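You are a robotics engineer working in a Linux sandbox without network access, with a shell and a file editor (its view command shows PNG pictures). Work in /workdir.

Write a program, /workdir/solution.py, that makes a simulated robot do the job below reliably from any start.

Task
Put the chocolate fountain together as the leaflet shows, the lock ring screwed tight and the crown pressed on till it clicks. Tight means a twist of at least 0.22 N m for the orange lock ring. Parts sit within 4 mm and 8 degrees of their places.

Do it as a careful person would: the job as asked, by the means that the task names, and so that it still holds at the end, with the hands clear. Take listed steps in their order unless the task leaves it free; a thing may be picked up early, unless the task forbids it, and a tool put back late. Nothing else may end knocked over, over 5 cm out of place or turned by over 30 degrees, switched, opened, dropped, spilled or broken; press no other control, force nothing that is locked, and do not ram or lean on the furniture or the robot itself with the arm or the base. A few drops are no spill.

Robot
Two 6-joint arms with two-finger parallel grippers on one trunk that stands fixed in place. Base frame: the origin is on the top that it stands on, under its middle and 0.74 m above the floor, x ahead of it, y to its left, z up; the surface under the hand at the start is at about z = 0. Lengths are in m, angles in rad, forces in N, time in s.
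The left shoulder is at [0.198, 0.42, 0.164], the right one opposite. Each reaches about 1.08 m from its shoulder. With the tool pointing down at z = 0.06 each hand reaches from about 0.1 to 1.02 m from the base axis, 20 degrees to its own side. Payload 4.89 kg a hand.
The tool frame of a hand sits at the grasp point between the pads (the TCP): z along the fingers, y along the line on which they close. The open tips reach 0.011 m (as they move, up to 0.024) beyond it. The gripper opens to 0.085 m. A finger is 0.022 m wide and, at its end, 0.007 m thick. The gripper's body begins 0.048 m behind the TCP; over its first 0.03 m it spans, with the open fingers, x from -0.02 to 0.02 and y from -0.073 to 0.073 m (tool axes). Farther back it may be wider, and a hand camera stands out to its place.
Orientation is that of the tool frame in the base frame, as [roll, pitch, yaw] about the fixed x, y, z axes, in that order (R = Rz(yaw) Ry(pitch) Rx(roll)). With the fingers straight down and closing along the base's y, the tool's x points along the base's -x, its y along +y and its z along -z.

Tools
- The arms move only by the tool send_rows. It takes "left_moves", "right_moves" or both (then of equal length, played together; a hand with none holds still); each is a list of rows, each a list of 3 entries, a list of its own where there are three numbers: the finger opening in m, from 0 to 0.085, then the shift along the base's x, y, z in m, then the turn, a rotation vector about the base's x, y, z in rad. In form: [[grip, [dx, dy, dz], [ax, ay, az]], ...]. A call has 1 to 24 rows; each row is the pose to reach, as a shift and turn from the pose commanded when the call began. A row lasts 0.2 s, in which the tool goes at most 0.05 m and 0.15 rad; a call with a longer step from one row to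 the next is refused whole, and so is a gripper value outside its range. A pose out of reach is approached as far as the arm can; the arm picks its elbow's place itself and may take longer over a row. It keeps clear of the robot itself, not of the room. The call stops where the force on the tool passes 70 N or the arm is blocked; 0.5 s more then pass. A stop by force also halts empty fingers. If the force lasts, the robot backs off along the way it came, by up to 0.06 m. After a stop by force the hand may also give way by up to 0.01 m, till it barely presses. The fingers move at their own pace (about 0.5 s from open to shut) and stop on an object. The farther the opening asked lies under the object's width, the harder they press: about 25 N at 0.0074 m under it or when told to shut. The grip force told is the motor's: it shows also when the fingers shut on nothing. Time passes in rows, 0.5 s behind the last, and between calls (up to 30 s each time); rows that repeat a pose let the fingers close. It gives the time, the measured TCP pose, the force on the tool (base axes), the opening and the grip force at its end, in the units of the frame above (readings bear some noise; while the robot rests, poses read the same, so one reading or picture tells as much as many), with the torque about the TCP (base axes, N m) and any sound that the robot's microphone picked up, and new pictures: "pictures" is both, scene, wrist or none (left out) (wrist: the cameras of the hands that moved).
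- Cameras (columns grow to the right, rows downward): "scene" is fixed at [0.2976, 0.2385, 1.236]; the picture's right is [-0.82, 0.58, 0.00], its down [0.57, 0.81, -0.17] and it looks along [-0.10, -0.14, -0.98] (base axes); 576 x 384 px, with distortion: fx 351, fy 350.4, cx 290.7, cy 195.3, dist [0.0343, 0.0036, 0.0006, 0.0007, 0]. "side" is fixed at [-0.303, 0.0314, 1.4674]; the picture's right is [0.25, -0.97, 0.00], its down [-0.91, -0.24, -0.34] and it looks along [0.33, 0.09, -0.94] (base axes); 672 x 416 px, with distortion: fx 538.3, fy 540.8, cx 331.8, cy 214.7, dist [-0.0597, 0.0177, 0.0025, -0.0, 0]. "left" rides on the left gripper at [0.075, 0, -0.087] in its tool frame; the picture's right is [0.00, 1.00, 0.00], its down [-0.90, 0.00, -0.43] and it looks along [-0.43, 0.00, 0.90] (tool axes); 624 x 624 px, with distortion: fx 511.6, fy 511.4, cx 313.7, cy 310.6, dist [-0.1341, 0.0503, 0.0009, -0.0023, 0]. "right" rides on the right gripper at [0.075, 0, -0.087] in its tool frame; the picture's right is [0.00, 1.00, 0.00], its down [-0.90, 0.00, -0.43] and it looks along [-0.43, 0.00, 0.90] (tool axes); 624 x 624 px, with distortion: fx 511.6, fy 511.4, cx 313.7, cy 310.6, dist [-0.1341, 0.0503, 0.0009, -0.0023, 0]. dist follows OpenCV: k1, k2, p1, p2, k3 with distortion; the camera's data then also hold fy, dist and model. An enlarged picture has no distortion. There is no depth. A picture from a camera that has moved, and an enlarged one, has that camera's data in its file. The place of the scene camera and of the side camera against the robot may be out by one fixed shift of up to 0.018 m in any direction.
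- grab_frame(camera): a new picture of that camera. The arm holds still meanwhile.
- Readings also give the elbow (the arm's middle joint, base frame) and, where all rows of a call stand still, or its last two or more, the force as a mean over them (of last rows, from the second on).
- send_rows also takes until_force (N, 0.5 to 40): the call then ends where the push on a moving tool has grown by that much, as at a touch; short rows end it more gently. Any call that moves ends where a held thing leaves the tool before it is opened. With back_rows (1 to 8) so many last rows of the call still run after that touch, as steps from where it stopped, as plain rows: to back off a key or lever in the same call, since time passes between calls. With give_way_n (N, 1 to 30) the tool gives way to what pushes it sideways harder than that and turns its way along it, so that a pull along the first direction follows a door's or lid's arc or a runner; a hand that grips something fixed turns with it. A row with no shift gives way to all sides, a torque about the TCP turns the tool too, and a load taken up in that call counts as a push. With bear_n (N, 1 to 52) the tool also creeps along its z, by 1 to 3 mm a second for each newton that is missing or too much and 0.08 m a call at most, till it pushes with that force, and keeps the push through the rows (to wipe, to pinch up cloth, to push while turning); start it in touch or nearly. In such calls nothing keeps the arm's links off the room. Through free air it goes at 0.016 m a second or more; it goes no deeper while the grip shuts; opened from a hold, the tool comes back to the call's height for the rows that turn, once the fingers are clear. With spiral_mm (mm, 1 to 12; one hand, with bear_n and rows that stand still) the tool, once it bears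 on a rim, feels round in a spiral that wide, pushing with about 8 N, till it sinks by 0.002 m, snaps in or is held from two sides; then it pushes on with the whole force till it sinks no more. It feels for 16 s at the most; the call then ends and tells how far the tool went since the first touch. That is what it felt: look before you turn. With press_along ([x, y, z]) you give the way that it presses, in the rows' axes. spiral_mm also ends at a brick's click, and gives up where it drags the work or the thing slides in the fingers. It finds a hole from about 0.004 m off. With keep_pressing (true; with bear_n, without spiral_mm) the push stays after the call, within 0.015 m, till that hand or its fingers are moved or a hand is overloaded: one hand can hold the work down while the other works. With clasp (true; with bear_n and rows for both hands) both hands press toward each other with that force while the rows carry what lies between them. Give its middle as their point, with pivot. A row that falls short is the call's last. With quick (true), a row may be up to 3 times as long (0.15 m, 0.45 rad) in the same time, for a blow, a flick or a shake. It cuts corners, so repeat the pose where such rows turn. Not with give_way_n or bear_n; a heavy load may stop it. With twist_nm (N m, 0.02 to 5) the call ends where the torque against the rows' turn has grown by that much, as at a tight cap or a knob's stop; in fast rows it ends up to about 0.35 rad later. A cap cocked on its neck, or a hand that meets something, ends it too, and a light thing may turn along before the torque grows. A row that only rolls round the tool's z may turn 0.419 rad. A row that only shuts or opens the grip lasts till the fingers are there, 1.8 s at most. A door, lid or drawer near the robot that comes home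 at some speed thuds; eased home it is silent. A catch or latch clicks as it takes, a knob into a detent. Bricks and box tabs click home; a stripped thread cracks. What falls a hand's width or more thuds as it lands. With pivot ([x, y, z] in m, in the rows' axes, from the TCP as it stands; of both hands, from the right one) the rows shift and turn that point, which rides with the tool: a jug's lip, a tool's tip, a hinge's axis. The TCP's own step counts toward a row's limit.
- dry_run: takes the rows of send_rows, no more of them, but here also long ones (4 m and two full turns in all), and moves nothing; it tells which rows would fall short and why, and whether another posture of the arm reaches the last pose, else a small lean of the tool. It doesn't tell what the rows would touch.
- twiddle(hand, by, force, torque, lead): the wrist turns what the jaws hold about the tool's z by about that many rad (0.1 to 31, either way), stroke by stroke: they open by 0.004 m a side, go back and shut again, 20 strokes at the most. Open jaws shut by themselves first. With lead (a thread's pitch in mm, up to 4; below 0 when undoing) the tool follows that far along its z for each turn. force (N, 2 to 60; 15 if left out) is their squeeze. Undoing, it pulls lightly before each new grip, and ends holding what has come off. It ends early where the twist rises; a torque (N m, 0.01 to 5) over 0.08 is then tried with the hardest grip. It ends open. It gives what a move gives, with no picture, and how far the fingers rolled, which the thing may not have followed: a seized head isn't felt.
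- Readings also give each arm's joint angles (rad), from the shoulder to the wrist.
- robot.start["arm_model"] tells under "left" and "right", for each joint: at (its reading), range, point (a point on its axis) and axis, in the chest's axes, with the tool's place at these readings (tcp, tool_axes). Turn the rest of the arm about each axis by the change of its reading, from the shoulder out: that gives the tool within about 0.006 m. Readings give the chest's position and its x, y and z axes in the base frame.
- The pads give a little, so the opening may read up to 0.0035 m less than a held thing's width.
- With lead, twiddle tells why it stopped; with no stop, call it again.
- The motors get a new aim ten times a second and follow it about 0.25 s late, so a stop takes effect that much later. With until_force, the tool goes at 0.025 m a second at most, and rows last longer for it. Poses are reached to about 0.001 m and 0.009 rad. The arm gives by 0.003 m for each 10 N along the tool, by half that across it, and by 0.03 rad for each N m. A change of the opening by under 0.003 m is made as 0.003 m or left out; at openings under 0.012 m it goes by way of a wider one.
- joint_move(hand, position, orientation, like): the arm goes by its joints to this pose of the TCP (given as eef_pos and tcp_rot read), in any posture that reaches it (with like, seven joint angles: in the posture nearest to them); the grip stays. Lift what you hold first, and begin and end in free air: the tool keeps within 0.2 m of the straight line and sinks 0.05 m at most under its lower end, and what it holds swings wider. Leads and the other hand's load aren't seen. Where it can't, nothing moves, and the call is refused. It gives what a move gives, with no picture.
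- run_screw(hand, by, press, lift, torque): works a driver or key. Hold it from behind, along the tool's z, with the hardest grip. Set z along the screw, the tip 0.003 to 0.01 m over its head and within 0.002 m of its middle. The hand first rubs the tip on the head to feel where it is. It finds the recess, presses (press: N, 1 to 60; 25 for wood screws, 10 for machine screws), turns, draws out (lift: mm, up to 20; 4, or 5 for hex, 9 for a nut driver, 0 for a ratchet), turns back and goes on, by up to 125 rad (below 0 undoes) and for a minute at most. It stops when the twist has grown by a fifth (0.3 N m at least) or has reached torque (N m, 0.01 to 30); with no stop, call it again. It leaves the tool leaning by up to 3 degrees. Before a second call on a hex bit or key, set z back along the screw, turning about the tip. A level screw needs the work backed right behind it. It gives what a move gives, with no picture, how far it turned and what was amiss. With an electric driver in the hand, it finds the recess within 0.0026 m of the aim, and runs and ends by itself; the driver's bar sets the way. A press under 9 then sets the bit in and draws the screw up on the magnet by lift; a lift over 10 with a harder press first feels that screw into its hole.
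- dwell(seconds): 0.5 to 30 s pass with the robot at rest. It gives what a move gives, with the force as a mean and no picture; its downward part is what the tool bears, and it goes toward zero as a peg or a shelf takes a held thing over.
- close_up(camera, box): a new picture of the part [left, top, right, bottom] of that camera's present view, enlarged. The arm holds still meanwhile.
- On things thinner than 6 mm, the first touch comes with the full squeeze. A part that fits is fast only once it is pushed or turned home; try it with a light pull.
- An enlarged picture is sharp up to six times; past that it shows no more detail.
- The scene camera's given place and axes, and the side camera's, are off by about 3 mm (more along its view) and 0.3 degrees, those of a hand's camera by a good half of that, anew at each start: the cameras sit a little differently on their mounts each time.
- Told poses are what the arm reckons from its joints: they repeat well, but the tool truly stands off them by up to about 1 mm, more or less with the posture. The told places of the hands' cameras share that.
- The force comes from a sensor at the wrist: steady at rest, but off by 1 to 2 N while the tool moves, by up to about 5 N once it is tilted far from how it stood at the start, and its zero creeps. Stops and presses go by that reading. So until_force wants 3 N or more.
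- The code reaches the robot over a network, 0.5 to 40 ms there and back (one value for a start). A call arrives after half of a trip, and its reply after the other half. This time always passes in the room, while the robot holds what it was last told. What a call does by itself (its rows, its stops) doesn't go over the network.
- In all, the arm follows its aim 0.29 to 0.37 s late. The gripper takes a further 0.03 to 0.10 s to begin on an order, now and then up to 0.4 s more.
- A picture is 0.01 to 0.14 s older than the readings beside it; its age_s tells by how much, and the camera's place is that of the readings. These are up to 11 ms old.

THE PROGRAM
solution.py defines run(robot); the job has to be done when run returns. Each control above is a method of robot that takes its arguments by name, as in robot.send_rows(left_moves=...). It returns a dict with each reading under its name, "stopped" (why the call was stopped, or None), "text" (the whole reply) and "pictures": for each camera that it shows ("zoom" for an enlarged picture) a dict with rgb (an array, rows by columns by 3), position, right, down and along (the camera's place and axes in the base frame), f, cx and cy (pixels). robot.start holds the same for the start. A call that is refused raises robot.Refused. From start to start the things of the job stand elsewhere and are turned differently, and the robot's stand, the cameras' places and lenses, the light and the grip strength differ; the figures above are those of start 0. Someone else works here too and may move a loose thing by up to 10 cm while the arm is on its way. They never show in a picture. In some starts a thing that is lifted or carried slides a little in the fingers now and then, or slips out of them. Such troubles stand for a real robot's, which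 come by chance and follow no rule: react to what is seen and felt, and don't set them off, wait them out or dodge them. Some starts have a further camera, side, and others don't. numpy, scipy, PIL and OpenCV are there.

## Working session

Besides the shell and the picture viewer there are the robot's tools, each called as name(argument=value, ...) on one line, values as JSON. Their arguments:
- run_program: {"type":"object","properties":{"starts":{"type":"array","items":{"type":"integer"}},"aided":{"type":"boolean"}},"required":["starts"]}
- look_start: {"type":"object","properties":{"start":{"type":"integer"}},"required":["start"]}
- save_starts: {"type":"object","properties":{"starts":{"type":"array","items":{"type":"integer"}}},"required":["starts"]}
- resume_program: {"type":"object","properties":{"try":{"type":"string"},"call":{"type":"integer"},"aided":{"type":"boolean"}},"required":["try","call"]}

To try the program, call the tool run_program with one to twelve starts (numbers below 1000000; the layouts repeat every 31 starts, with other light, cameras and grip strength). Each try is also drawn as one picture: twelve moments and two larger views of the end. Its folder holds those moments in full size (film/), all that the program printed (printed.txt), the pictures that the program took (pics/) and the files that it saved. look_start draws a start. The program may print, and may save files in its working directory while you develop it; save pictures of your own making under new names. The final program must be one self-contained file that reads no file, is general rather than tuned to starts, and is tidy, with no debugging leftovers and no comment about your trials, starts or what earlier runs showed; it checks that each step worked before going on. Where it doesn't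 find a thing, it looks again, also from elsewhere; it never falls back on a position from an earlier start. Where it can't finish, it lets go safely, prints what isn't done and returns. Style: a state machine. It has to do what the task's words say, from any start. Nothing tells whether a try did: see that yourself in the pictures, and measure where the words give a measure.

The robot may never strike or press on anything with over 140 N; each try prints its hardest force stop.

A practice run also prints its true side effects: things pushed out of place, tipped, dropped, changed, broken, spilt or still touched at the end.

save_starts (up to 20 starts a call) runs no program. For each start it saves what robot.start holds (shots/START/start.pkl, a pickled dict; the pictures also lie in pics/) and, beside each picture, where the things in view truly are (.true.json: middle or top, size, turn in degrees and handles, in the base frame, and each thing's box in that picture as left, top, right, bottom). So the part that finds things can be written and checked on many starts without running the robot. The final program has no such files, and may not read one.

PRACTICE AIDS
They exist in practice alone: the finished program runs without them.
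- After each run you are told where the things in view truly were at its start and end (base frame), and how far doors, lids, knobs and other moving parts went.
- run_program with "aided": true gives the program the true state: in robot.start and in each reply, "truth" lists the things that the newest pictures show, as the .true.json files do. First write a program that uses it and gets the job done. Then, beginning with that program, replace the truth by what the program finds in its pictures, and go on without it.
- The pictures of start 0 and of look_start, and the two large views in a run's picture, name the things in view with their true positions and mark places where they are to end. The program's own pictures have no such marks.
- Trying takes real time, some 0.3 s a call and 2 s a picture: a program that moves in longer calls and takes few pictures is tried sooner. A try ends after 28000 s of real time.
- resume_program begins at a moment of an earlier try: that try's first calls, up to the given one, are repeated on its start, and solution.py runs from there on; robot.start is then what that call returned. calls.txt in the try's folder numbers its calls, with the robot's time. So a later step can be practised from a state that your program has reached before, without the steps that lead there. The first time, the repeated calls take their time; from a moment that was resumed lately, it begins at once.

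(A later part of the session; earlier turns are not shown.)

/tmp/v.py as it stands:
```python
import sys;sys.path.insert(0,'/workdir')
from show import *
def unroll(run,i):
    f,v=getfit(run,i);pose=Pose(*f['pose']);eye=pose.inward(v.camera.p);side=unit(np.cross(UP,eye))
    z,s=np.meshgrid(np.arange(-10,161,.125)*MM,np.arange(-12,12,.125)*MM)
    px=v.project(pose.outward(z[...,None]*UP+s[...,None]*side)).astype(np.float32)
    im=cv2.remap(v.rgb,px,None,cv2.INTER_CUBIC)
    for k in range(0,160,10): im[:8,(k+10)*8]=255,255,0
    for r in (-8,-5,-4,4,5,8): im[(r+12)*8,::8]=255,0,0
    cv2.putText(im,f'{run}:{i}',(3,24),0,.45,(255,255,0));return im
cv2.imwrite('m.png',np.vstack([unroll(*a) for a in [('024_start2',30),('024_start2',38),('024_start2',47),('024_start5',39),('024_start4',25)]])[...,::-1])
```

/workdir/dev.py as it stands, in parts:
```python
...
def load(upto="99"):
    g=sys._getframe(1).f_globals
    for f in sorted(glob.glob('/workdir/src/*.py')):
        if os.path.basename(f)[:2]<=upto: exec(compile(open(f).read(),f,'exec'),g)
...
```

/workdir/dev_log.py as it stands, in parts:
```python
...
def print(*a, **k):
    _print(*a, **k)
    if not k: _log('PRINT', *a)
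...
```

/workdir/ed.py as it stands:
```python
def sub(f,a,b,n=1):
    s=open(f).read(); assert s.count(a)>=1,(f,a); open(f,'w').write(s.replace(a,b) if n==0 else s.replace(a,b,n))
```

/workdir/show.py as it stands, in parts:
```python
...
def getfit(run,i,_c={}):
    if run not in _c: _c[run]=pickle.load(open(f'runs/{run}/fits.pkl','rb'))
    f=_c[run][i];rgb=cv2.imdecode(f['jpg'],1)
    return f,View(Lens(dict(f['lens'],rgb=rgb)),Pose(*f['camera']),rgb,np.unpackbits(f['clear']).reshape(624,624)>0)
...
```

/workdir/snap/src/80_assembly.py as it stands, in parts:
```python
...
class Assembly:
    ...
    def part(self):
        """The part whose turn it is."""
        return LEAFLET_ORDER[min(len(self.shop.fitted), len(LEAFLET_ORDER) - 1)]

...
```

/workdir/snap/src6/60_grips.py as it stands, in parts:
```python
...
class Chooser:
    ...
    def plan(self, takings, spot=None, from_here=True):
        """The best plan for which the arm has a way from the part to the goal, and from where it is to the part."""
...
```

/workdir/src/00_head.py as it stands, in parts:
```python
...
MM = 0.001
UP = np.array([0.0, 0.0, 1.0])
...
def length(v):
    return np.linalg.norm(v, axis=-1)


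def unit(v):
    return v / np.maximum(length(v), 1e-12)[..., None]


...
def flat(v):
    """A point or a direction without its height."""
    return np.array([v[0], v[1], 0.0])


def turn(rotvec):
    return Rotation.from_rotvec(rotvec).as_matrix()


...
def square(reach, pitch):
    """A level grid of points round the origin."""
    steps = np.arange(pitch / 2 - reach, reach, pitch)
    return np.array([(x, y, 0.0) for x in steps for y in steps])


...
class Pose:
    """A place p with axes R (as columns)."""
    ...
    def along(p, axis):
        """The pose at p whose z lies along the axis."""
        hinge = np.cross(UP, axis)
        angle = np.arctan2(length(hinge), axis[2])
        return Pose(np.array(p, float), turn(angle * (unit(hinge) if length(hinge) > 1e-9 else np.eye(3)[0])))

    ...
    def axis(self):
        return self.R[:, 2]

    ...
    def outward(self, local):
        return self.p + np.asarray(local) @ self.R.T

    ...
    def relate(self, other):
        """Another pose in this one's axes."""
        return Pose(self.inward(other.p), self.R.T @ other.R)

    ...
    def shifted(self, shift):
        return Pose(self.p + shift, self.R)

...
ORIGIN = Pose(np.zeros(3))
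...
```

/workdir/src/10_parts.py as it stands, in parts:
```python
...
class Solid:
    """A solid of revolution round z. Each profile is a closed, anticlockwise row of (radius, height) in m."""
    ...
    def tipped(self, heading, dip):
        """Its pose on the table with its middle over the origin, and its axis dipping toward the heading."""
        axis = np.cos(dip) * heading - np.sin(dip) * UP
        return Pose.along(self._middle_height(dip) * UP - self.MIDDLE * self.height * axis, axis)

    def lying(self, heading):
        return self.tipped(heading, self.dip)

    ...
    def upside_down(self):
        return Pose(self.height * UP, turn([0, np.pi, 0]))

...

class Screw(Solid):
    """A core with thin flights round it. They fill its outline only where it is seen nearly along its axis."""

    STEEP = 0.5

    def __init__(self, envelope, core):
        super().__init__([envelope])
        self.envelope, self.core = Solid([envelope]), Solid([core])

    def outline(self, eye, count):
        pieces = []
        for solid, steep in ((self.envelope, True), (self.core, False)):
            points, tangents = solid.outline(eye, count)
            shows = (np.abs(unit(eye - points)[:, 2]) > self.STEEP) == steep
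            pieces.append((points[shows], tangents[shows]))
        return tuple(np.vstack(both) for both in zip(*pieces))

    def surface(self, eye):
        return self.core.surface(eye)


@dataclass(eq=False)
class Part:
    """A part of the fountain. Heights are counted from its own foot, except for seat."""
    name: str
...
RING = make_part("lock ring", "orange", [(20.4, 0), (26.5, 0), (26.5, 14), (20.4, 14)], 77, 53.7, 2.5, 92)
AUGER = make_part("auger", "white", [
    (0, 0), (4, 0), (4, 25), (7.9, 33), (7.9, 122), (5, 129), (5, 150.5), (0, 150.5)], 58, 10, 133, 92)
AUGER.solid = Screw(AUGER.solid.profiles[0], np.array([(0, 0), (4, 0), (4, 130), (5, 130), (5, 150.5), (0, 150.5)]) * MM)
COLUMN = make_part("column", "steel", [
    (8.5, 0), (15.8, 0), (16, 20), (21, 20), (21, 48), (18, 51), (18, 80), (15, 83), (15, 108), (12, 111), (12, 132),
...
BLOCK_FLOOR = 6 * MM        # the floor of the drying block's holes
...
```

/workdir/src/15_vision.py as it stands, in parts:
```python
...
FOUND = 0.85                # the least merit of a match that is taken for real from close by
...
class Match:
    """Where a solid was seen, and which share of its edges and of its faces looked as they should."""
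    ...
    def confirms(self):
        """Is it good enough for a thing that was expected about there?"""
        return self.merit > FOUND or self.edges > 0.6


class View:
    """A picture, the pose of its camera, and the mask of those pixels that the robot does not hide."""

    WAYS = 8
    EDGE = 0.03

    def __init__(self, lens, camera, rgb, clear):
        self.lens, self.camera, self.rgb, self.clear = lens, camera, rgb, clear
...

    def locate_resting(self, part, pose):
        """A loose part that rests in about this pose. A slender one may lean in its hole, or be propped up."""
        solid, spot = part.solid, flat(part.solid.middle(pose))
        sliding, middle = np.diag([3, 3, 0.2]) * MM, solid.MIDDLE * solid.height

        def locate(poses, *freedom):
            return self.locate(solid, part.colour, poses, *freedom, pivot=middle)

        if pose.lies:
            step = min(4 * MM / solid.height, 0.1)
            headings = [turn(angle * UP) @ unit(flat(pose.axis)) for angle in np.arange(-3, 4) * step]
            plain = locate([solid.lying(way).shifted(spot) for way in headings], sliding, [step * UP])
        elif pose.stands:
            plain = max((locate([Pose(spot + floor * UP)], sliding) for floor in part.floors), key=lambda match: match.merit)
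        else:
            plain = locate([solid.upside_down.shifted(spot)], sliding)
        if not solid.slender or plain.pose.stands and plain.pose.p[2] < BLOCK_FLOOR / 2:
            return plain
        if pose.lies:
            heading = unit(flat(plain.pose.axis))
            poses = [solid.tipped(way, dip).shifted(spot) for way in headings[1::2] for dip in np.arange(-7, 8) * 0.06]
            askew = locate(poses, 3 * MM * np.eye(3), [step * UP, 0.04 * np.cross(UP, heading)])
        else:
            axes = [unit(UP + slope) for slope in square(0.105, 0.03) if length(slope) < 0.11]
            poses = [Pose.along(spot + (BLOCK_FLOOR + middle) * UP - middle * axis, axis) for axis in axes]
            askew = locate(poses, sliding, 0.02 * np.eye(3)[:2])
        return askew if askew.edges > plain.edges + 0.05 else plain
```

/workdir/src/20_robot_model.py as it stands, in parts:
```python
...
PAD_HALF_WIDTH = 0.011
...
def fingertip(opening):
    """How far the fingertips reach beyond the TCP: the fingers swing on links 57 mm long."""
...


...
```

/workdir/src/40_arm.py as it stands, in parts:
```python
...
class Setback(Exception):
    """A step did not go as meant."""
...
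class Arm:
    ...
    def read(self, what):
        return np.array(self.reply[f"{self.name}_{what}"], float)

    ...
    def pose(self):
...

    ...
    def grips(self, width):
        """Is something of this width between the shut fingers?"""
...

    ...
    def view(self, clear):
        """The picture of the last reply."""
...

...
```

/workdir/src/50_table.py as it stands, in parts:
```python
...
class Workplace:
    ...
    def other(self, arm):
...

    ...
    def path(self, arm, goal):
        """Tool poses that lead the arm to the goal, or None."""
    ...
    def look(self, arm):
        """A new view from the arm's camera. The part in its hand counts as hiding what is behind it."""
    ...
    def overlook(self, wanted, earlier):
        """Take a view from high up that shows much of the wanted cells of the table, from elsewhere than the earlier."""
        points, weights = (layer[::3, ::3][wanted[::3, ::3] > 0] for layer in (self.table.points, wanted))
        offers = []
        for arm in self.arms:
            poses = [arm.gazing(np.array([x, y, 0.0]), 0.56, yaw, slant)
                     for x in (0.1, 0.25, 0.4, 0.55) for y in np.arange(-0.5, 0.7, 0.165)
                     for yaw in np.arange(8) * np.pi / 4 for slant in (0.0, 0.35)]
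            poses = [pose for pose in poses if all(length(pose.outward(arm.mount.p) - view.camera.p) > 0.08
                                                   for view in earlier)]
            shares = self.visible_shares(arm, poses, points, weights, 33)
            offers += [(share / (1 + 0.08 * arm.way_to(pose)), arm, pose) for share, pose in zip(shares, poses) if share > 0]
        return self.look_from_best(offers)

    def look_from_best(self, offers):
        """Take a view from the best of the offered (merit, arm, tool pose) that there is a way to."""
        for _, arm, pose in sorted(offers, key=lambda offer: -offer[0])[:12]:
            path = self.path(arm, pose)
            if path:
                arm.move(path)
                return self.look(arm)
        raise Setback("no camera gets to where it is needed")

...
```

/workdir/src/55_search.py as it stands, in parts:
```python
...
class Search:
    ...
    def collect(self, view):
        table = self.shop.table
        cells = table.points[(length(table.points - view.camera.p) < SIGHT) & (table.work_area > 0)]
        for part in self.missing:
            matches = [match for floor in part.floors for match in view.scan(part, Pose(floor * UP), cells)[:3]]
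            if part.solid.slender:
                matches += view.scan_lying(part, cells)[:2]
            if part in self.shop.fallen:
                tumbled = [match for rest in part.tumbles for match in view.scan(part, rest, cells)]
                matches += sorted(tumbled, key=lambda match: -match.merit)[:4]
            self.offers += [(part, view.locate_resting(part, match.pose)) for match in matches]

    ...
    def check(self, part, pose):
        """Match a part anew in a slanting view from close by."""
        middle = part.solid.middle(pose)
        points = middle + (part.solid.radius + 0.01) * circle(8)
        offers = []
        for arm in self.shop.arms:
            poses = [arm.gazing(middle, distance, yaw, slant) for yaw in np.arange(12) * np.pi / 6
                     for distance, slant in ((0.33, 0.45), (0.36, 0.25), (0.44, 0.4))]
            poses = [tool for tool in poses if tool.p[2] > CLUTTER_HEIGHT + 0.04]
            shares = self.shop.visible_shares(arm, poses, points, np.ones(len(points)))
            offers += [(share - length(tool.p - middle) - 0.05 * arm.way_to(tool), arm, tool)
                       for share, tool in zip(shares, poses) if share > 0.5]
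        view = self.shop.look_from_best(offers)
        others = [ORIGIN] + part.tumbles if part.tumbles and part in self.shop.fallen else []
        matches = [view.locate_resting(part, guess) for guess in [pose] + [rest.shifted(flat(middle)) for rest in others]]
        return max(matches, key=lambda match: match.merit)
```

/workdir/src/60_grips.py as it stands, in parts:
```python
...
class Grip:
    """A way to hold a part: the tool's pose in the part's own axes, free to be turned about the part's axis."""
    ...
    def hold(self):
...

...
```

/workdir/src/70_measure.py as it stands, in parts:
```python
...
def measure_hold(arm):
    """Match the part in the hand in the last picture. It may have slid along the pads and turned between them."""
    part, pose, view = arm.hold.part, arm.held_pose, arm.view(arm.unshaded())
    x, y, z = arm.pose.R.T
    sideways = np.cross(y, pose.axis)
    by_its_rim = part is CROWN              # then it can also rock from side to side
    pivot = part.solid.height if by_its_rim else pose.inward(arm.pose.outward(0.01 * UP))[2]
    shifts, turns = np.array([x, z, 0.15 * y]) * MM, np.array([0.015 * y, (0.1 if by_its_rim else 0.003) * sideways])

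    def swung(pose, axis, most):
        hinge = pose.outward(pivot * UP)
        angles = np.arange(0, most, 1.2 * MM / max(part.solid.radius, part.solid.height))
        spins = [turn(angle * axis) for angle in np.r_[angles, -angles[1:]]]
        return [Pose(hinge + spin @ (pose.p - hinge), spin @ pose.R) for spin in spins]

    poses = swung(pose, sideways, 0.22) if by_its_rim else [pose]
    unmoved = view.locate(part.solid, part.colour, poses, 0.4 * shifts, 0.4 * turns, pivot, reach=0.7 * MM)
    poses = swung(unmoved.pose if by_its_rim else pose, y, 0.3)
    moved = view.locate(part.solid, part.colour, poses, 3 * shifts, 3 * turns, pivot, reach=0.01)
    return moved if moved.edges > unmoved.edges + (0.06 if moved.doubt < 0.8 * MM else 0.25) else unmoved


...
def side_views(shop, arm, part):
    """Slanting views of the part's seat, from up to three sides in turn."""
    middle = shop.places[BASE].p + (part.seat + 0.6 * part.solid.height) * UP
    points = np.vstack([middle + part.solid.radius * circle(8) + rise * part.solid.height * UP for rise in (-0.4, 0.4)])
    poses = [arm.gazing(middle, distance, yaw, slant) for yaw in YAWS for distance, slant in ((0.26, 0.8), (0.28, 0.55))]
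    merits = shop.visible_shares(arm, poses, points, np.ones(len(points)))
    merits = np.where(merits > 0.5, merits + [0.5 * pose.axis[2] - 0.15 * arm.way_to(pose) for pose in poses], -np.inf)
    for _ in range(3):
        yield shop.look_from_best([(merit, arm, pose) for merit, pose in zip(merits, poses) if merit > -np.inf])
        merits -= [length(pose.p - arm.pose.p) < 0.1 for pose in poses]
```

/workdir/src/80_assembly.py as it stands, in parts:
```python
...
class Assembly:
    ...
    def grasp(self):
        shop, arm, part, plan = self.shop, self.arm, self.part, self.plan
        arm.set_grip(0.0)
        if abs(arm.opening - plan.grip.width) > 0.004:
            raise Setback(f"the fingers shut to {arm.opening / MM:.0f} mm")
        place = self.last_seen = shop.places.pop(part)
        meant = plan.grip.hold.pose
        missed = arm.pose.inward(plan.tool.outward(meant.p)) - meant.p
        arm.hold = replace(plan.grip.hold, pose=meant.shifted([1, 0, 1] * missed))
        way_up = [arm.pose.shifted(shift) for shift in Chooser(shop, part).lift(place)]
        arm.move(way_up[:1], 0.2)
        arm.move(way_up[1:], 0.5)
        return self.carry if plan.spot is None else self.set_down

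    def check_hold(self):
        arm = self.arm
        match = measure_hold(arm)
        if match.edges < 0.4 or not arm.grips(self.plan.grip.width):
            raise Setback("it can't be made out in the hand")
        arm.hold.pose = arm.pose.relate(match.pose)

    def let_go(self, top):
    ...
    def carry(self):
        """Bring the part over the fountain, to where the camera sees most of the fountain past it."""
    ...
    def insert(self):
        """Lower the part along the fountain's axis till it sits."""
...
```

View /workdir/m.png

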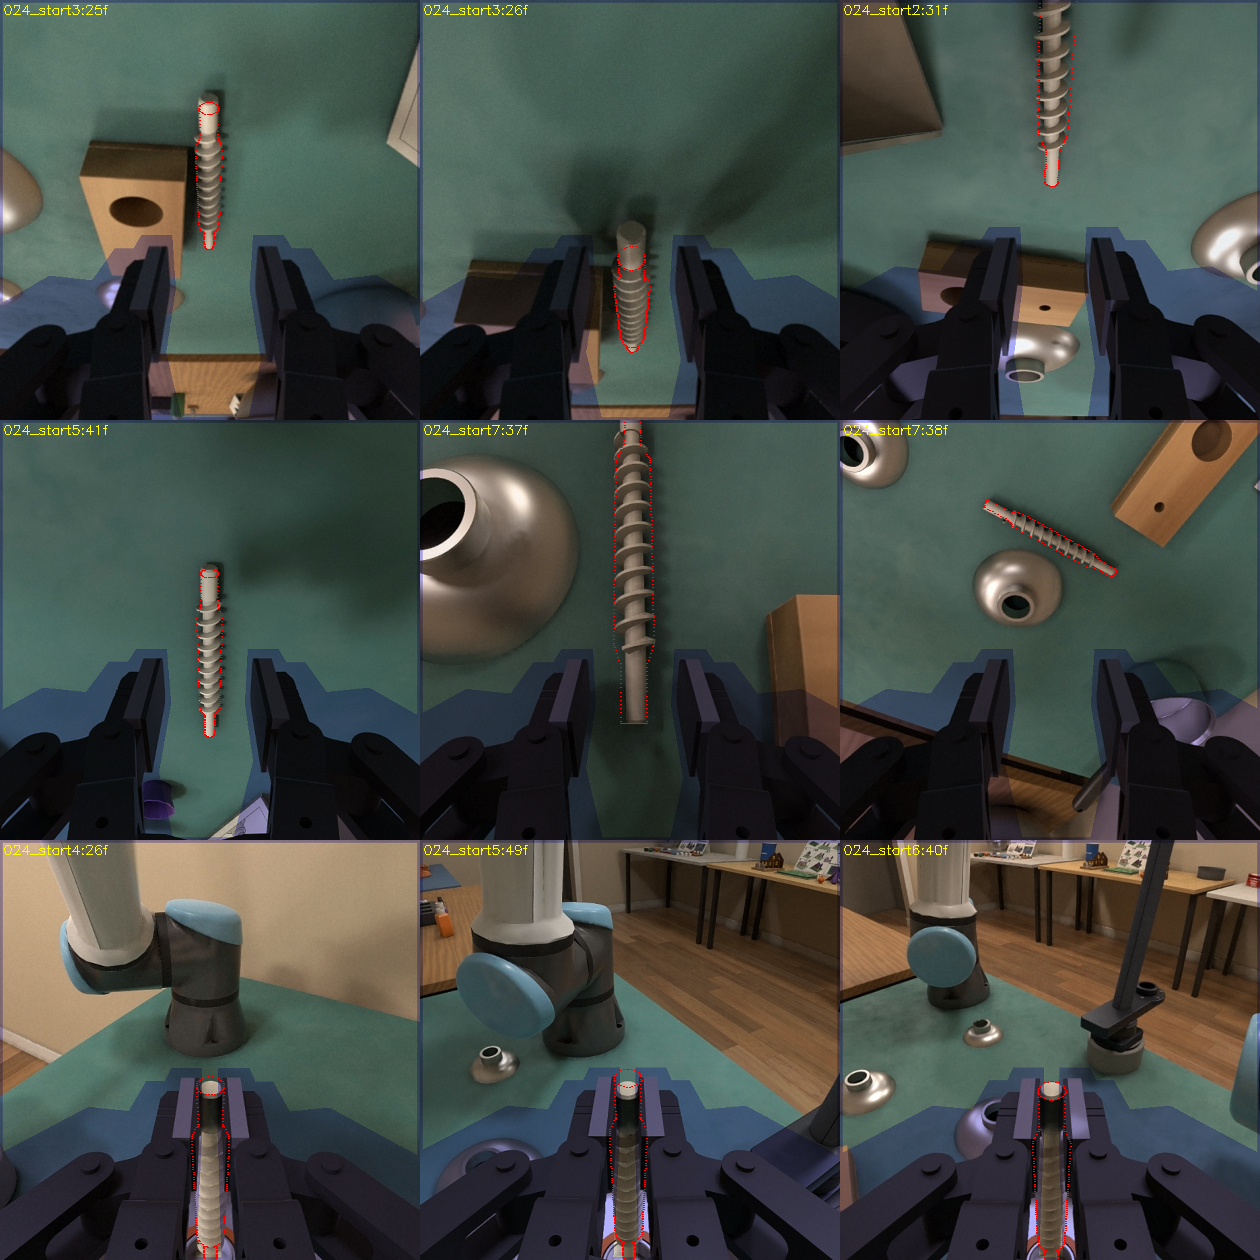

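```bash
cd /workdir && python3 - <<'E'
from ed import sub
s=open('src/10_parts.py').read()
a=s.index("class Screw(Solid):"); b=s.index("@dataclass(eq=False)\nclass Part:")
s=s[:a]+'''class Screw(Solid):
    """A core with thin flights round it. They fill its outline only where it is seen nearly along its axis."""

    T1, T2, THIN = 0.5, 0.75, 3

    def __init__(self, envelope, core):
        super().__init__([envelope])
        self.core = Solid([core])
        self.flights = envelope[2, 1], envelope[5, 1]

    def outline(self, eye, count):
        pieces = []
        for (points, tangents), filled in ((super().outline(eye, count), True), (self.core.outline(eye, count), False)):
            steepness = np.abs(unit(eye - points)[:, 2])
            ragged = (steepness < self.T2) & (points[:, 2] > self.flights[0]) & (points[:, 2] < self.flights[1])
            shows = ((steepness > self.T1) == filled) & (~ragged | (np.arange(len(points)) % self.THIN == 0))
            pieces.append((points[shows], tangents[shows]))
        return tuple(np.vstack(both) for both in zip(*pieces))

    def surface(self, eye):
        return self.core.surface(eye)


'''+s[b:]
open('src/10_parts.py','w').write(s)
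E
cat > t_aug3.py <<'E'
"""lying auger: fits from a right prior with along offsets, and flipped"""
from show import *
load('70')
from multiprocessing import Pool
cv2.setNumThreads(1)
if len(sys.argv)>1: exec(sys.argv[1])
S=AUGER.solid
def one(r):
    F=pickle.load(open(f'runs/{r}/fits.pkl','rb'));out=[]
    I=[i for i,f in enumerate(F) if f['name']=='auger' and f['truth'] and f['who']=='locate_resting' and f['truth']['tilt']>80 and length(Pose(*f['pose']).outward(.0755*UP)-f['truth']['centre'])<.03]
    for i in I:
        f,v=getfit(r,i);c=np.array(f['truth']['centre']);y=np.radians(f['truth']['yaw'])
        h=unit(flat(Pose(*F[min(j for j in I if F[j]['truth']['centre']==f['truth']['centre'])]['pose']).axis))*(-1 if (r,i) in FLIP else 1)
        def prior(h,off): p=S.lying(h);return p.shifted(flat(c-p.outward(.0755*UP))+off*h)
        row=[]
        for hh,off in ((h,.001),(h,-.007),(-h,0)):
            m=v.locate_resting(AUGER,prior(hh,off));e=m.pose.outward(.0755*UP)-c
            row+=[m.edges,m.colour,e@h*1000,length(e-(e@h)*h)*1000,np.degrees(m.pose.lean)-90,m.pose.axis@h]
        out.append((r,i,abs(unit(v.camera.p-c)@h),length(v.camera.p-c),*row))
    return out
FLIP=[('024_start7',i) for i in range(31,41)]
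if __name__=='__main__':
    R=sum(Pool(2).map(one,[r[5:] for r in sorted(glob.glob('runs/024*'))],1),[]);X=np.array([r[2:] for r in R])
    for k,n in enumerate(('right','7 off','flipped')):
        Y=X[:,2+6*k:8+6*k];print(f"{n:8s} e {np.percentile(Y[:,0],[0,10,50]).round(2)} merit {np.percentile(Y[:,0]+Y[:,1]/2,[0,10,50]).round(2)} along {np.percentile(abs(Y[:,2]),[50,75,90,100]).round(1)} across {np.percentile(Y[:,3],[50,90,100]).round(1)} askew {(abs(Y[:,4])>.01).sum()} wrong way {(Y[:,5]<0).sum()}/{len(Y)}")
    print('right-flipped edges',np.percentile(X[:,2]-X[:,14],[0,10,25,50]).round(2))
    if os.environ.get('V'):
        for r in R: print(r[0][-1],r[1],' '.join(f'{x:5.2f}' if abs(x)<1.01 else f'{x:5.1f}' for x in r[2:]))
E
export OMP_NUM_THREADS=1; for c in ".5,.75,1" ".5,.75,3" ".5,.85,5" ".4,.7,3"; do echo $c; python3 t_aug3.py "Screw.T1,Screw.T2,Screw.THIN=$c"; done
```

```text
.5,.75,1
right    e [0.43 0.5  0.59] merit [0.7  0.89 1.05] along [ 1.1  3.8  6.2 13.2] across [ 1.2  2.3 25.3] askew 27 wrong way 0/66
7 off    e [0.47 0.52 0.59] merit [0.78 0.91 1.04] along [0.9 1.3 3.3 9.6] across [1.2 2.5 3.5] askew 23 wrong way 0/66
flipped  e [0.42 0.5  0.59] merit [0.83 0.87 1.04] along [ 0.9  5.5  9.4 11.6] across [ 1.2  2.7 14.3] askew 11 wrong way 66/66
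right-flipped edges [-0.28 -0.17 -0.1   0.02]
.5,.75,3
right    e [0.45 0.51 0.6 ] merit [0.72 0.93 1.06] along [ 1.   1.7  5.7 13.2] across [ 1.4  3.  25.5] askew 33 wrong way 0/66
7 off    e [0.41 0.5  0.59] merit [0.78 0.89 1.04] along [ 0.8  1.2  2.3 16.3] across [1.2 2.4 3.6] askew 21 wrong way 0/66
flipped  e [0.41 0.49 0.6 ] merit [0.76 0.88 1.03] along [ 0.7  4.1  9.7 11.6] across [ 1.3  3.3 22.4] askew 20 wrong way 66/66
right-flipped edges [-0.29 -0.19 -0.14  0.03]
.5,.85,5
right    e [0.41 0.48 0.6 ] merit [0.68 0.86 1.06] along [ 0.9  1.6  5.9 13.2] across [ 1.2  2.8 25.3] askew 24 wrong way 0/66
7 off    e [0.39 0.47 0.59] merit [0.71 0.85 1.04] along [0.9 1.5 3.2 9.6] across [ 1.3  3.  27.6] askew 20 wrong way 0/66
flipped  e [0.45 0.47 0.57] merit [0.58 0.86 1.02] along [ 1.   6.5 10.  11.6] across [ 1.4 13.4 24.8] askew 24 wrong way 66/66
right-flipped edges [-0.36 -0.22 -0.15  0.02]
.4,.7,3
right    e [0.45 0.5  0.6 ] merit [0.87 0.9  1.06] along [ 0.8  1.8  4.9 13.2] across [1.4 2.5 6.6] askew 34 wrong way 0/66
7 off    e [0.44 0.49 0.6 ] merit [0.78 0.89 1.04] along [0.8 1.2 1.9 9.6] across [1.2 2.4 6.3] askew 17 wrong way 0/66
flipped  e [0.44 0.49 0.58] merit [0.77 0.89 1.03] along [ 1.2  6.1  9.4 11.6] across [ 1.3  3.  19.1] askew 16 wrong way 66/66
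right-flipped edges [-0.26 -0.2  -0.14  0.02]
```

```bash
cd /workdir && cat > /tmp/v2.py <<'E'
import sys;sys.path.insert(0,'/workdir')
exec(open('/tmp/v.py').read().split("cv2.imwrite")[0])
L=[]
for r in [r[5:] for r in sorted(glob.glob('runs/024*'))]:
    F=pickle.load(open(f'runs/{r}/fits.pkl','rb'))
    I=[i for i,f in enumerate(F) if f['name']=='auger' and f['truth'] and f['who']=='locate_resting' and f['truth']['tilt']>80 and length(Pose(*f['pose']).outward(.0755*UP)-f['truth']['centre'])<.03]
    seen={}
    for i in I: seen.setdefault(tuple(F[i]['truth']['centre']),[]).append(i)
    for k,v in seen.items(): print(r,k,v,F[v[0]]['truth']['yaw'],[int(np.degrees(np.arctan2(*Pose(*F[i]['pose']).axis[1::-1]))) for i in v]);L.append((r,v[0]))
cv2.imwrite('m.png',cv2.resize(np.vstack([unroll(*a) for a in L])[...,::-1],None,fx=.5,fy=.5,interpolation=cv2.INTER_AREA))
E
python3 /tmp/v2.py
```

```text
024_start2 (0.581, -0.143, 0.008) [30, 31, 36, 37, 38] 95.0 [4, 3, 3, 4, 4]
024_start3 (0.491, -0.286, 0.008) [23, 24, 25, 26, 27, 28, 29, 30, 31, 32, 33, 34, 37, 38, 39, 40, 41, 42, 43, 46, 47, 48] 0.0 [-89, 89, 89, 89, 89, 89, 89, 89, 89, 89, 89, 89, 89, 89, 89, 89, 89, 89, 89, 89, 89, 89]
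024_start4 (0.481, -0.386, 0.008) [23, 24, 25] -102.0 [168, 167, 167]
024_start5 (0.531, -0.266, 0.008) [37, 38, 39] -8.0 [82, 82, 82]
024_start5 (0.397, 0.255, 0.008) [41, 42, 43, 44, 45, 46, 47, 48] 30.0 [119, 119, 119, 119, 120, 120, 119, 119]
024_start6 (0.559, 0.152, 0.008) [36, 37, 38, 39] 174.0 [83, 83, 83, 83]
024_start7 (0.384, -0.353, 0.008) [31, 36, 37, 38, 39, 40, 41, 42, 43] -90.0 [0, 0, 0, 0, 0, 0, -179, -179, -179]
024_start9 (0.438, -0.224, 0.008) [35, 36, 37, 38, 39, 40, 41, 42, 43, 44, 45, 46] 64.0 [-25, 157, -21, -25, -25, -26, -26, -26, -26, -26, -26, -25]
```

View /workdir/m.png

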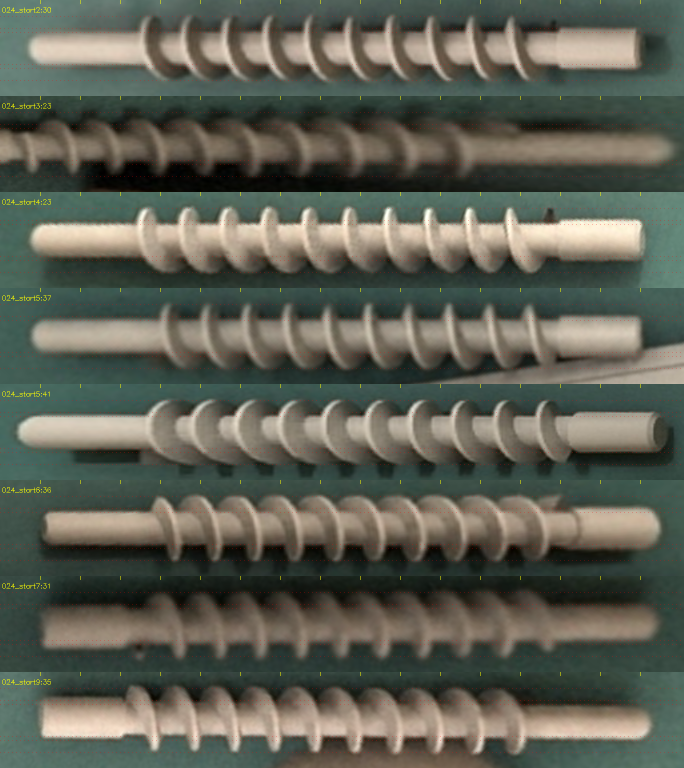

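```bash
cd /workdir && python3 - <<'E'
from ed import sub
sub('t_aug3.py',"""        h=unit(flat(Pose(*F[min(j for j in I if F[j]['truth']['centre']==f['truth']['centre'])]['pose']).axis))*(-1 if (r,i) in FLIP else 1)""",
"""        y=np.radians({'2':4,'3':89,'4':167.5,'5':82 if i<40 else 119.5,'6':83,'7':180,'9':154.5}[r[-1]]);h=np.array([np.cos(y),np.sin(y),0])""")
sub('t_aug3.py',"print('right-flipped edges',np.percentile(X[:,2]-X[:,14],[0,10,25,50]).round(2))","print('right-flipped edges',np.percentile(X[:,2]-X[:,14],[0,10,25,50]).round(2),'far',np.sort((X[:,2]-X[:,14]+(X[:,3]-X[:,15])/2)[X[:,1]>.3]).round(2))")
s=open('src/15_vision.py').read()
a=s.index("    def locate_resting(self, part, pose):")
s=s[:a]+'''    def locate_resting(self, part, pose):
        """A loose part that rests in about this pose. A slender one may lean in its hole, or be propped up."""
        solid, spot = part.solid, flat(part.solid.middle(pose))
        sliding, middle = np.diag([3, 3, 0.2]) * MM, solid.MIDDLE * solid.height

        def locate(poses, *freedom, **options):
            return self.locate(solid, part.colour, poses, *freedom, pivot=middle, **options)

        if pose.stands:
            plain = max((locate([Pose(spot + floor * UP)], sliding) for floor in part.floors), key=merit_of)
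            if not solid.slender or plain.pose.p[2] < BLOCK_FLOOR / 2:
                return plain
            axes = [unit(UP + slope) for slope in square(0.105, 0.03) if length(slope) < 0.11]
            poses = [Pose.along(spot + (BLOCK_FLOOR + middle) * UP - middle * axis, axis) for axis in axes]
            return plain.unless(locate(poses, sliding, 0.02 * np.eye(3)[:2]), 0.05)
        if not pose.lies:
            return locate([solid.upside_down.shifted(spot)], sliding)
        step = min(4 * MM / solid.height, 0.1)
        headings = [turn(angle * UP) @ unit(flat(pose.axis)) for angle in np.arange(-3, 4) * step]
        poses = [solid.lying(way).shifted(spot) for way in headings]
        unmoved = locate(poses[3:4], np.diag([2, 2, ZS]) * MM, [0.5 * step * UP], reach=MM)
        plain = unmoved.unless(locate(poses, np.diag([3, 3, ZS]) * MM, [step * UP]), G1)
        if not solid.slender:
            return plain
        poses = [solid.tipped(way, solid.dip + dip).shifted(spot) for way in headings[1::2] for dip in np.arange(-7, 8) * 0.06]
        askew = locate(poses, 3 * MM * np.eye(3), [step * UP, 0.04 * np.cross(UP, headings[3])])
        return plain.unless(askew, G2) if abs(askew.pose.lean - plain.pose.lean) > 0.05 else plain
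ZS,G1,G2=.2,.06,.12
'''
s=s.replace('''        return self.merit > FOUND or self.edges > 0.6
''','''        return self.merit > FOUND or self.edges > 0.6

    def unless(self, other, lead):
        """This match, unless the edges of the other one are better by more than the lead."""
        return other if other.edges > self.edges + lead else self


def merit_of(match):
    return match.merit
''')
s=s.replace("key=lambda match: match.merit","key=merit_of").replace("key=lambda match: -match.merit","key=merit_of, reverse=True")
open('src/15_vision.py','w').write(s)
for f in ('src/55_search.py','src/70_measure.py'):
    s=open(f).read().replace("key=lambda match: match.merit","key=merit_of").replace("key=lambda match: -match.merit","key=merit_of, reverse=True");open(f,'w').write(s)
sub('src/70_measure.py',"return moved if moved.edges > unmoved.edges + (0.06 if moved.doubt < 0.8 * MM else 0.25) else unmoved","return unmoved.unless(moved, 0.06 if moved.doubt < 0.8 * MM else 0.25)")
E
export OMP_NUM_THREADS=1; for c in ".5,.75,1;ZS=.2" ".5,.75,3;ZS=.2" ".4,.7,3;ZS=.2" ".4,.7,3;ZS=.7" ".4,.7,2;ZS=.7" ; do echo $c; python3 t_aug3.py "Screw.T1,Screw.T2,Screw.THIN=$c"; done
```

```text
.5,.75,1;ZS=.2
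right    e [0.59 0.65 0.69] merit [0.96 1.02 1.14] along [0.8 1.2 1.4 1.7] across [1.1 1.6 2.9] askew 0 wrong way 0/66
7 off    e [0.5  0.54 0.67] merit [0.86 0.92 1.1 ] along [1.2 6.4 7.2 8.2] across [1.2 1.6 4. ] askew 1 wrong way 0/66
flipped  e [0.42 0.47 0.52] merit [0.77 0.85 0.96] along [0.4 0.9 1.2 2.1] across [1.  1.5 2.7] askew 0 wrong way 66/66
right-flipped edges [0.03 0.1  0.14 0.17] far [0.02 0.08 0.08 0.11 0.14 0.15 0.16 0.16 0.16 0.16 0.17 0.18 0.18 0.18
 0.18 0.18 0.18 0.21 0.22 0.25 0.27 0.28 0.29 0.31]
.5,.75,3;ZS=.2
right    e [0.63 0.67 0.71] merit [0.96 1.04 1.16] along [0.8 1.2 1.4 1.8] across [1.1 1.6 3. ] askew 0 wrong way 0/66
7 off    e [0.5  0.54 0.7 ] merit [0.86 0.92 1.14] along [0.8 4.2 6.8 8.2] across [1.1 1.6 3. ] askew 0 wrong way 0/66
flipped  e [0.4  0.43 0.52] merit [0.75 0.81 0.95] along [0.4 0.9 1.2 9.1] across [ 1.   1.8 23.1] askew 2 wrong way 66/66
right-flipped edges [0.03 0.1  0.15 0.19] far [0.07 0.08 0.09 0.13 0.15 0.15 0.15 0.16 0.16 0.17 0.18 0.18 0.19 0.19
 0.22 0.22 0.23 0.24 0.25 0.26 0.27 0.34 0.39 0.39]
.4,.7,3;ZS=.2
right    e [0.63 0.67 0.71] merit [0.96 1.04 1.16] along [0.8 1.2 1.4 1.6] across [1.1 1.5 3. ] askew 0 wrong way 0/66
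7 off    e [0.5  0.56 0.7 ] merit [0.86 0.93 1.14] along [1.  5.8 7.  8.2] across [1.1 1.6 3.1] askew 0 wrong way 0/66
flipped  e [0.39 0.44 0.54] merit [0.73 0.84 0.98] along [0.5 0.9 1.3 5.4] across [1.1 1.6 6.3] askew 5 wrong way 66/66
right-flipped edges [0.03 0.11 0.14 0.18] far [0.06 0.08 0.09 0.11 0.11 0.11 0.12 0.13 0.14 0.14 0.17 0.17 0.17 0.18
 0.18 0.18 0.18 0.19 0.2  0.21 0.22 0.22 0.23 0.4 ]
.4,.7,3;ZS=.7
right    e [0.63 0.67 0.71] merit [0.96 1.04 1.16] along [0.8 1.2 1.4 1.6] across [1.1 1.5 3. ] askew 0 wrong way 0/66
7 off    e [0.5  0.56 0.7 ] merit [0.86 0.93 1.14] along [1.  5.8 7.  8.2] across [1.1 1.6 3.1] askew 0 wrong way 0/66
flipped  e [0.39 0.44 0.54] merit [0.73 0.84 0.98] along [0.5 0.9 1.3 5.4] across [1.1 1.6 6.3] askew 5 wrong way 66/66
right-flipped edges [0.03 0.11 0.14 0.18] far [0.06 0.08 0.09 0.11 0.11 0.11 0.12 0.13 0.14 0.14 0.17 0.17 0.17 0.18
 0.18 0.18 0.18 0.19 0.2  0.21 0.22 0.22 0.23 0.4 ]
.4,.7,2;ZS=.7
right    e [0.63 0.65 0.7 ] merit [0.96 1.04 1.15] along [0.8 1.2 1.4 1.6] across [1.1 1.5 3. ] askew 0 wrong way 0/66
7 off    e [0.5  0.54 0.68] merit [0.86 0.92 1.12] along [1.  6.2 7.  8.2] across [1.1 1.6 3. ] askew 0 wrong way 0/66
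flipped  e [0.42 0.44 0.52] merit [0.77 0.83 0.96] along [0.4 0.8 1.2 2.1] across [1.1 1.6 3.1] askew 1 wrong way 66/66
right-flipped edges [0.03 0.1  0.15 0.19] far [0.05 0.05 0.08 0.11 0.11 0.15 0.15 0.15 0.15 0.16 0.16 0.17 0.17 0.18
 0.18 0.19 0.2  0.2  0.22 0.23 0.24 0.25 0.31 0.37]
```

```bash
cd /workdir && export OMP_NUM_THREADS=1; V=1 python3 t_aug3.py | awk 'NR>4 && $4>0.3 {print $1,$2,$3,$4,"|",$5,$7,"|",$11,$13}' | tr '\n' ';'; echo; V=hold python3 t_aug2.py | sed -E 's/ +/ /g'; python3 t_aug2.py "Screw.T1,Screw.T2=0,0" | tail -3
```

```text
2 30 0.41 0.33 | 0.71 0.71 | 0.71 0.69;2 36 0.36 0.33 | 0.75 0.34 | 0.73 -0.03;3 23 0.41 0.32 | 0.67 1.1 | 0.67 1.1;3 24 0.43 0.33 | 0.68 1.6 | 0.69 1.6;3 37 0.43 0.33 | 0.70 0.37 | 0.67 0.32;3 46 0.43 0.33 | 0.70 0.66 | 0.67 0.62;4 23 0.39 0.33 | 0.68 0.91 | 0.68 0.95;5 37 0.33 0.33 | 0.81 -0.04 | 0.81 -0.02;6 36 0.45 0.33 | 0.82 -1.1 | 0.83 -1.2;7 31 0.39 0.34 | 0.74 0.12 | 0.71 0.19;7 38 0.21 0.36 | 0.90 0.92 | 0.90 0.94;7 41 0.36 0.33 | 0.76 0.45 | 0.76 0.41;9 35 0.37 0.33 | 0.77 0.77 | 0.76 0.81;9 36 0.16 0.33 | 0.85 0.75 | 0.69 -5.1;9 37 0.20 0.33 | 0.85 0.49 | 0.85 0.48;9 38 0.43 0.35 | 0.75 -0.42 | 0.72 -0.44;9 39 0.44 0.33 | 0.74 -0.38 | 0.72 -0.43;9 40 0.45 0.33 | 0.72 -0.71 | 0.72 -0.74;9 41 0.45 0.33 | 0.69 -0.47 | 0.71 -0.53;9 42 0.45 0.33 | 0.72 -0.38 | 0.73 -0.40;9 43 0.45 0.33 | 0.75 -0.64 | 0.73 -0.69;9 44 0.45 0.33 | 0.74 -0.38 | 0.74 -0.42;9 45 0.45 0.33 | 0.67 -0.32 | 0.67 -0.33;9 46 0.45 0.33 | 0.71 -0.66 | 0.74 -0.69;
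locate_resting n= 40 e [0.66 0.68 0.76] c [0.26 0.6 0.96] along [0.5 0.5 0.7] across [0.7 1.6 3.4] lean [0. 0. 3.] flips 0
locate_resting/lying n= 66 e [0.37 0.47 0.67] c [-0.31 0.69 0.88] along [ 1.1 5. 13.2] across [ 1.1 1.8 22.1] lean [ 0. 0. 23.4] flips 0
measure_fitted n= 15 e [0.62 0.63 0.67] c [-0.01 0.21 0.31] along [1.4 2. 2.3] across [0.8 1.2 2. ] lean [0.5 0.9 1. ] flips 0
measure_hold n= 25 e [0.14 0.17 0.36] c [-0.21 -0.01 0.37] along [2. 3.1 3.8] across [0.8 1.3 2.5] lean [0.4 0.8 0.9] flips 0
 022_start124 23 [0.75 0.37 0.67 1. 0.23 1. ]
 022_start135 30 [0.76 0.25 1.21 0.56 0.44 1. ]
 022_start140 22 [ 0.91 -0.08 0.54 0.22 0.45 1. ]
 022_start141 26 [0.82 0.24 0.03 0.68 0.56 1. ]
 022_start151 23 [ 0.75 0.45 -0.43 0.87 0.61 1. ]
 022_start154 22 [ 0.79 0.31 -0.19 0.8 0.7 1. ]
 022_start163 24 [ 0.74 0.27 -0.51 0.62 0.51 1. ]
 022_start166 28 [ 0.71 0.26 -0.45 0.36 0.28 1. ]
 022_start171 23 [ 0.88 -0.21 -0.17 0.31 0.05 1. ]
 022_start172 24 [0.91 0.27 0.51 0.41 0.86 1. ]
 022_start185 24 [0.91 0.25 0.25 1.46 0.45 1. ]
 022_start26 22 [0.74 0.49 0.17 0.79 0.59 1. ]
 024_start4 26 [0.25 0.8 2.54 0.5 0.8 1. ]
 024_start4 27 [0.22 0.8 3.31 1.13 0.58 1. ]
 024_start5 49 [ 0.36 -0.06 3.83 2.47 0.35 1. ]
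 024_start6 40 [0.3 0.08 2. 0.27 0.88 1. ]
 024_start7 44 [0.16 0.74 2.72 0.97 0.17 1. ]
 024_start7 45 [0.18 0.74 3.01 0.6 0.14 1. ]
 024_start7 46 [0.17 0.74 2.09 0.47 0.12 1. ]
 024_start7 47 [0.18 0.74 2.55 0.97 0.38 1. ]
 024_start7 48 [0.18 0.74 2.66 0.93 0.09 1. ]
 024_start7 49 [0.18 0.74 2.31 1.36 0.09 1. ]
 024_start7 50 [0.22 0.74 2.12 0.9 0.07 1. ]
 024_start7 51 [0.18 0.77 3.19 1.31 0.03 1. ]
 024_start7 52 [0.14 0.06 2.44 1.04 0.3 1. ]
measure_hold/lying n= 10 e [0.48 0.5 0.54] c [0.46 0.48 0.51] along [0.2 0.7 1.8] across [1.1 1.5 1.7] lean [1.4 1.8 2.1] flips 0
 024_start2 39 [ 0.48 0.46 -0.1 1.11 2.06 1. ]
 024_start2 40 [ 0.51 0.52 -0.15 1.52 1.61 1. ]
 024_start2 41 [ 0.53 0.49 -0.49 1.31 1.11 1. ]
 024_start2 42 [0.54 0.48 0.4 1.15 1.74 1. ]
 024_start2 43 [ 0.53 0.48 -0.22 1.2 1.75 1. ]
 024_start2 44 [0.55 0.51 0.11 1.67 1.14 1. ]
 024_start2 45 [ 0.64 0.52 -0.14 0.8 0.96 1. ]
 024_start2 46 [ 0.77 0.51 -0.63 0.58 1.6 1. ]
 024_start2 47 [0.82 0.55 0.23 0.55 0.88 1. ]
 024_start5 40 [0.7 0.52 1.82 0.51 0.33 1. ]
measure_fitted         n= 15 e [0.59 0.61 0.67] c [-0.01  0.2   0.34] along [1.4 1.6 1.7] across [0.8 2.  2.6] lean [0.6 0.9 1.1] flips 0
measure_hold           n= 25 e [0.14 0.17 0.34] c [-0.21 -0.01  0.37] along [2.  3.1 3.8] across [0.8 1.3 2.5] lean [0.4 0.8 0.9] flips 0
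measure_hold/lying     n= 10 e [0.32 0.35 0.43] c [0.56 0.63 0.67] along [0.4 1.1 3.4] across [1.3 2.  4.6] lean [1.3 2.3 6.1] flips 0
```

```bash
cd /workdir && python3 - <<'E'
from ed import sub
s=open('src/10_parts.py').read()
a=s.index("class Screw(Solid):"); b=s.index("@dataclass(eq=False)\nclass Part:")
s=s[:a]+'''class Screw(Solid):
    """A core with thin flights round it. Seen along the axis, they fill its outline; from the side, the core shows."""

    def __init__(self, envelope, core, flights):
        """The flights run between two heights."""
        super().__init__([envelope])
        self.core, self.flights = Solid([core]), flights

    def outline(self, eye, count):
        """Where the flights make the outline ragged, it is given fewer points."""
        pieces = []
        for (points, tangents), filled in ((super().outline(eye, count), True), (self.core.outline(eye, count), False)):
            steepness = np.abs(unit(eye - points)[:, 2])
            ragged = (steepness < 0.75) & (np.searchsorted(self.flights, points[:, 2]) == 1)
            shows = ((steepness > 0.5) == filled) & (~ragged | (np.arange(len(points)) % 3 == 0))
            pieces.append((points[shows], tangents[shows]))
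        return tuple(np.vstack(both) for both in zip(*pieces))

    def surface(self, eye):
        return self.core.surface(eye)


'''+s[b:]
a=s.index('AUGER = make_part'); b=s.index('COLUMN = make_part')
s=s[:a]+'''AUGER = Part("auger", "white", Screw(
    MM * np.array([(0, 0), (4, 0), (4, 25), (7.9, 33), (7.9, 122), (5, 129), (5, 150.5), (0, 150.5)]),
    MM * np.array([(0, 0), (4, 0), (4, 130), (5, 130), (5, 150.5), (0, 150.5)]),
    MM * np.array([25, 129])), *MM * np.array([58, 10, 133, 92]))
'''+s[b:]
open('src/10_parts.py','w').write(s)
sub('src/15_vision.py','''        unmoved = locate(poses[3:4], np.diag([2, 2, ZS]) * MM, [0.5 * step * UP], reach=MM)
        plain = unmoved.unless(locate(poses, np.diag([3, 3, ZS]) * MM, [step * UP]), G1)
        if not solid.slender:
            return plain
        poses = [solid.tipped(way, solid.dip + dip).shifted(spot) for way in headings[1::2] for dip in np.arange(-7, 8) * 0.06]
        askew = locate(poses, 3 * MM * np.eye(3), [step * UP, 0.04 * np.cross(UP, headings[3])])
        return plain.unless(askew, G2) if abs(askew.pose.lean - plain.pose.lean) > 0.05 else plain
ZS,G1,G2=.2,.06,.12
''','''        unmoved = locate(poses[3:4], 0.7 * sliding, [0.5 * step * UP], reach=MM)
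        plain = unmoved.unless(locate(poses, sliding, [step * UP]), 0.05)
        if not solid.slender:
            return plain
        poses = [solid.tipped(way, dip).shifted(spot) for way in headings[1::2] for dip in np.arange(-7, 8) * 0.06]
        askew = locate(poses, 3 * MM * np.eye(3), [step * UP, 0.04 * np.cross(UP, headings[3])])
        return plain.unless(askew, 0.12) if abs(askew.pose.lean - plain.pose.lean) > 0.05 else plain
''')
sub('src/55_search.py','''        view = self.shop.look_from_best(offers)
        others = [ORIGIN] + part.tumbles if part.tumbles and part in self.shop.fallen else []
        matches = [view.locate_resting(part, guess) for guess in [pose] + [rest.shifted(flat(middle)) for rest in others]]
        return max(matches, key=merit_of)''','''        view = self.shop.look_from_best(offers)
        if view is None:
            return Match(pose)
        guesses = [pose]
        if part.tumbles and part in self.shop.fallen:
            guesses += [rest.shifted(flat(middle)) for rest in [ORIGIN] + part.tumbles]
        if part.solid.slender and pose.lies:
            guesses.append(pose.carry(part.solid.upside_down))
        return max((view.locate_resting(part, guess) for guess in guesses), key=merit_of)''')
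sub('src/50_table.py','''        return self.look_from_best(offers)

    def look_from_best(self, offers):
        """Take a view from the best of the offered (merit, arm, tool pose) that there is a way to."""''','''        view = self.look_from_best(offers)
        if view is None:
            raise Setback("no camera gets to where it is needed")
        return view

    def look_from_best(self, offers):
        """A view from the best of the offered (merit, arm, tool pose) that there is a way to; or None."""''')
sub('src/50_table.py','''                return self.look(arm)
        raise Setback("no camera gets to where it is needed")''','''                return self.look(arm)
        return None''')
sub('src/70_measure.py','''        yield shop.look_from_best([(merit, arm, pose) for merit, pose in zip(merits, poses) if merit > -np.inf])
''','''        view = shop.look_from_best([(merit, arm, pose) for merit, pose in zip(merits, poses) if merit > -np.inf])
        if view is None:
            raise Setback(f"the {arm.name} camera does not get round the fountain")
        yield view
''')
sub('src/80_assembly.py','''        arm = self.arm
        match = measure_hold(arm)
        if match.edges < 0.4 or not arm.grips(self.plan.grip.width):
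            raise Setback("it can't be made out in the hand")
        arm.hold.pose = arm.pose.relate(match.pose)
''','''        """See that the part is still in the hand and, unless the fingers hide it, how it sits there."""
        arm = self.arm
        if not arm.grips(self.plan.grip.width):
            raise Setback("it is not in the hand")
        match = measure_hold(arm)
        if match.edges > 0.4:
            arm.hold.pose = arm.pose.relate(match.pose)
''')
sub('src/80_assembly.py','''        if abs(arm.opening - plan.grip.width) > 0.004:''','''        if abs(arm.opening - plan.grip.width) > min(0.004, 0.15 * plan.grip.width):''')
E
python3 - <<'E'
from dev import *;load('60')
for mid in (.141,.144):
  for t in (-80,-70,-60,-52,38,45,52,60):
    g=Grip.lying(AUGER,np.radians(t),mid)
    pad=g.tool.outward(square(1,.02)[:,[0,2,1]]*[PAD_HALF_WIDTH,0,.018]+(fingertip(.01)-.018)*UP)
    near=pad[abs(pad[:,0])<.0005];fl=pad[abs(pad[:,0])<.006]
    print(mid,t,(np.array([near[:,2].min(),near[:,2].max(),fl[:,2].min()])*1000).round(1),g.width)
E
```

```text
0.141 -80 [129.8 152.1 129.5] 0.01
0.141 -70 [131.1 150.3 127.6] 0.01
0.141 -60 [133.7 147.7 125.5] 0.01
0.141 -52 [134.6 147.  127.4] 0.01
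0.141 38 [134.9 147.3 130.5] 0.01
0.141 45 [134.8 147.  129.2] 0.01
0.141 52 [134.6 147.  127.4] 0.01
0.141 60 [133.7 147.7 125.5] 0.01
0.144 -80 [132.8 155.1 132.5] 0.01
0.144 -70 [134.1 153.3 130.6] 0.01
0.144 -60 [136.7 150.7 128.5] 0.01
0.144 -52 [137.6 150.  130.4] 0.01
0.144 38 [137.9 150.3 133.5] 0.01
0.144 45 [137.8 150.  132.2] 0.01
0.144 52 [137.6 150.  130.4] 0.01
0.144 60 [136.7 150.7 128.5] 0.01
```

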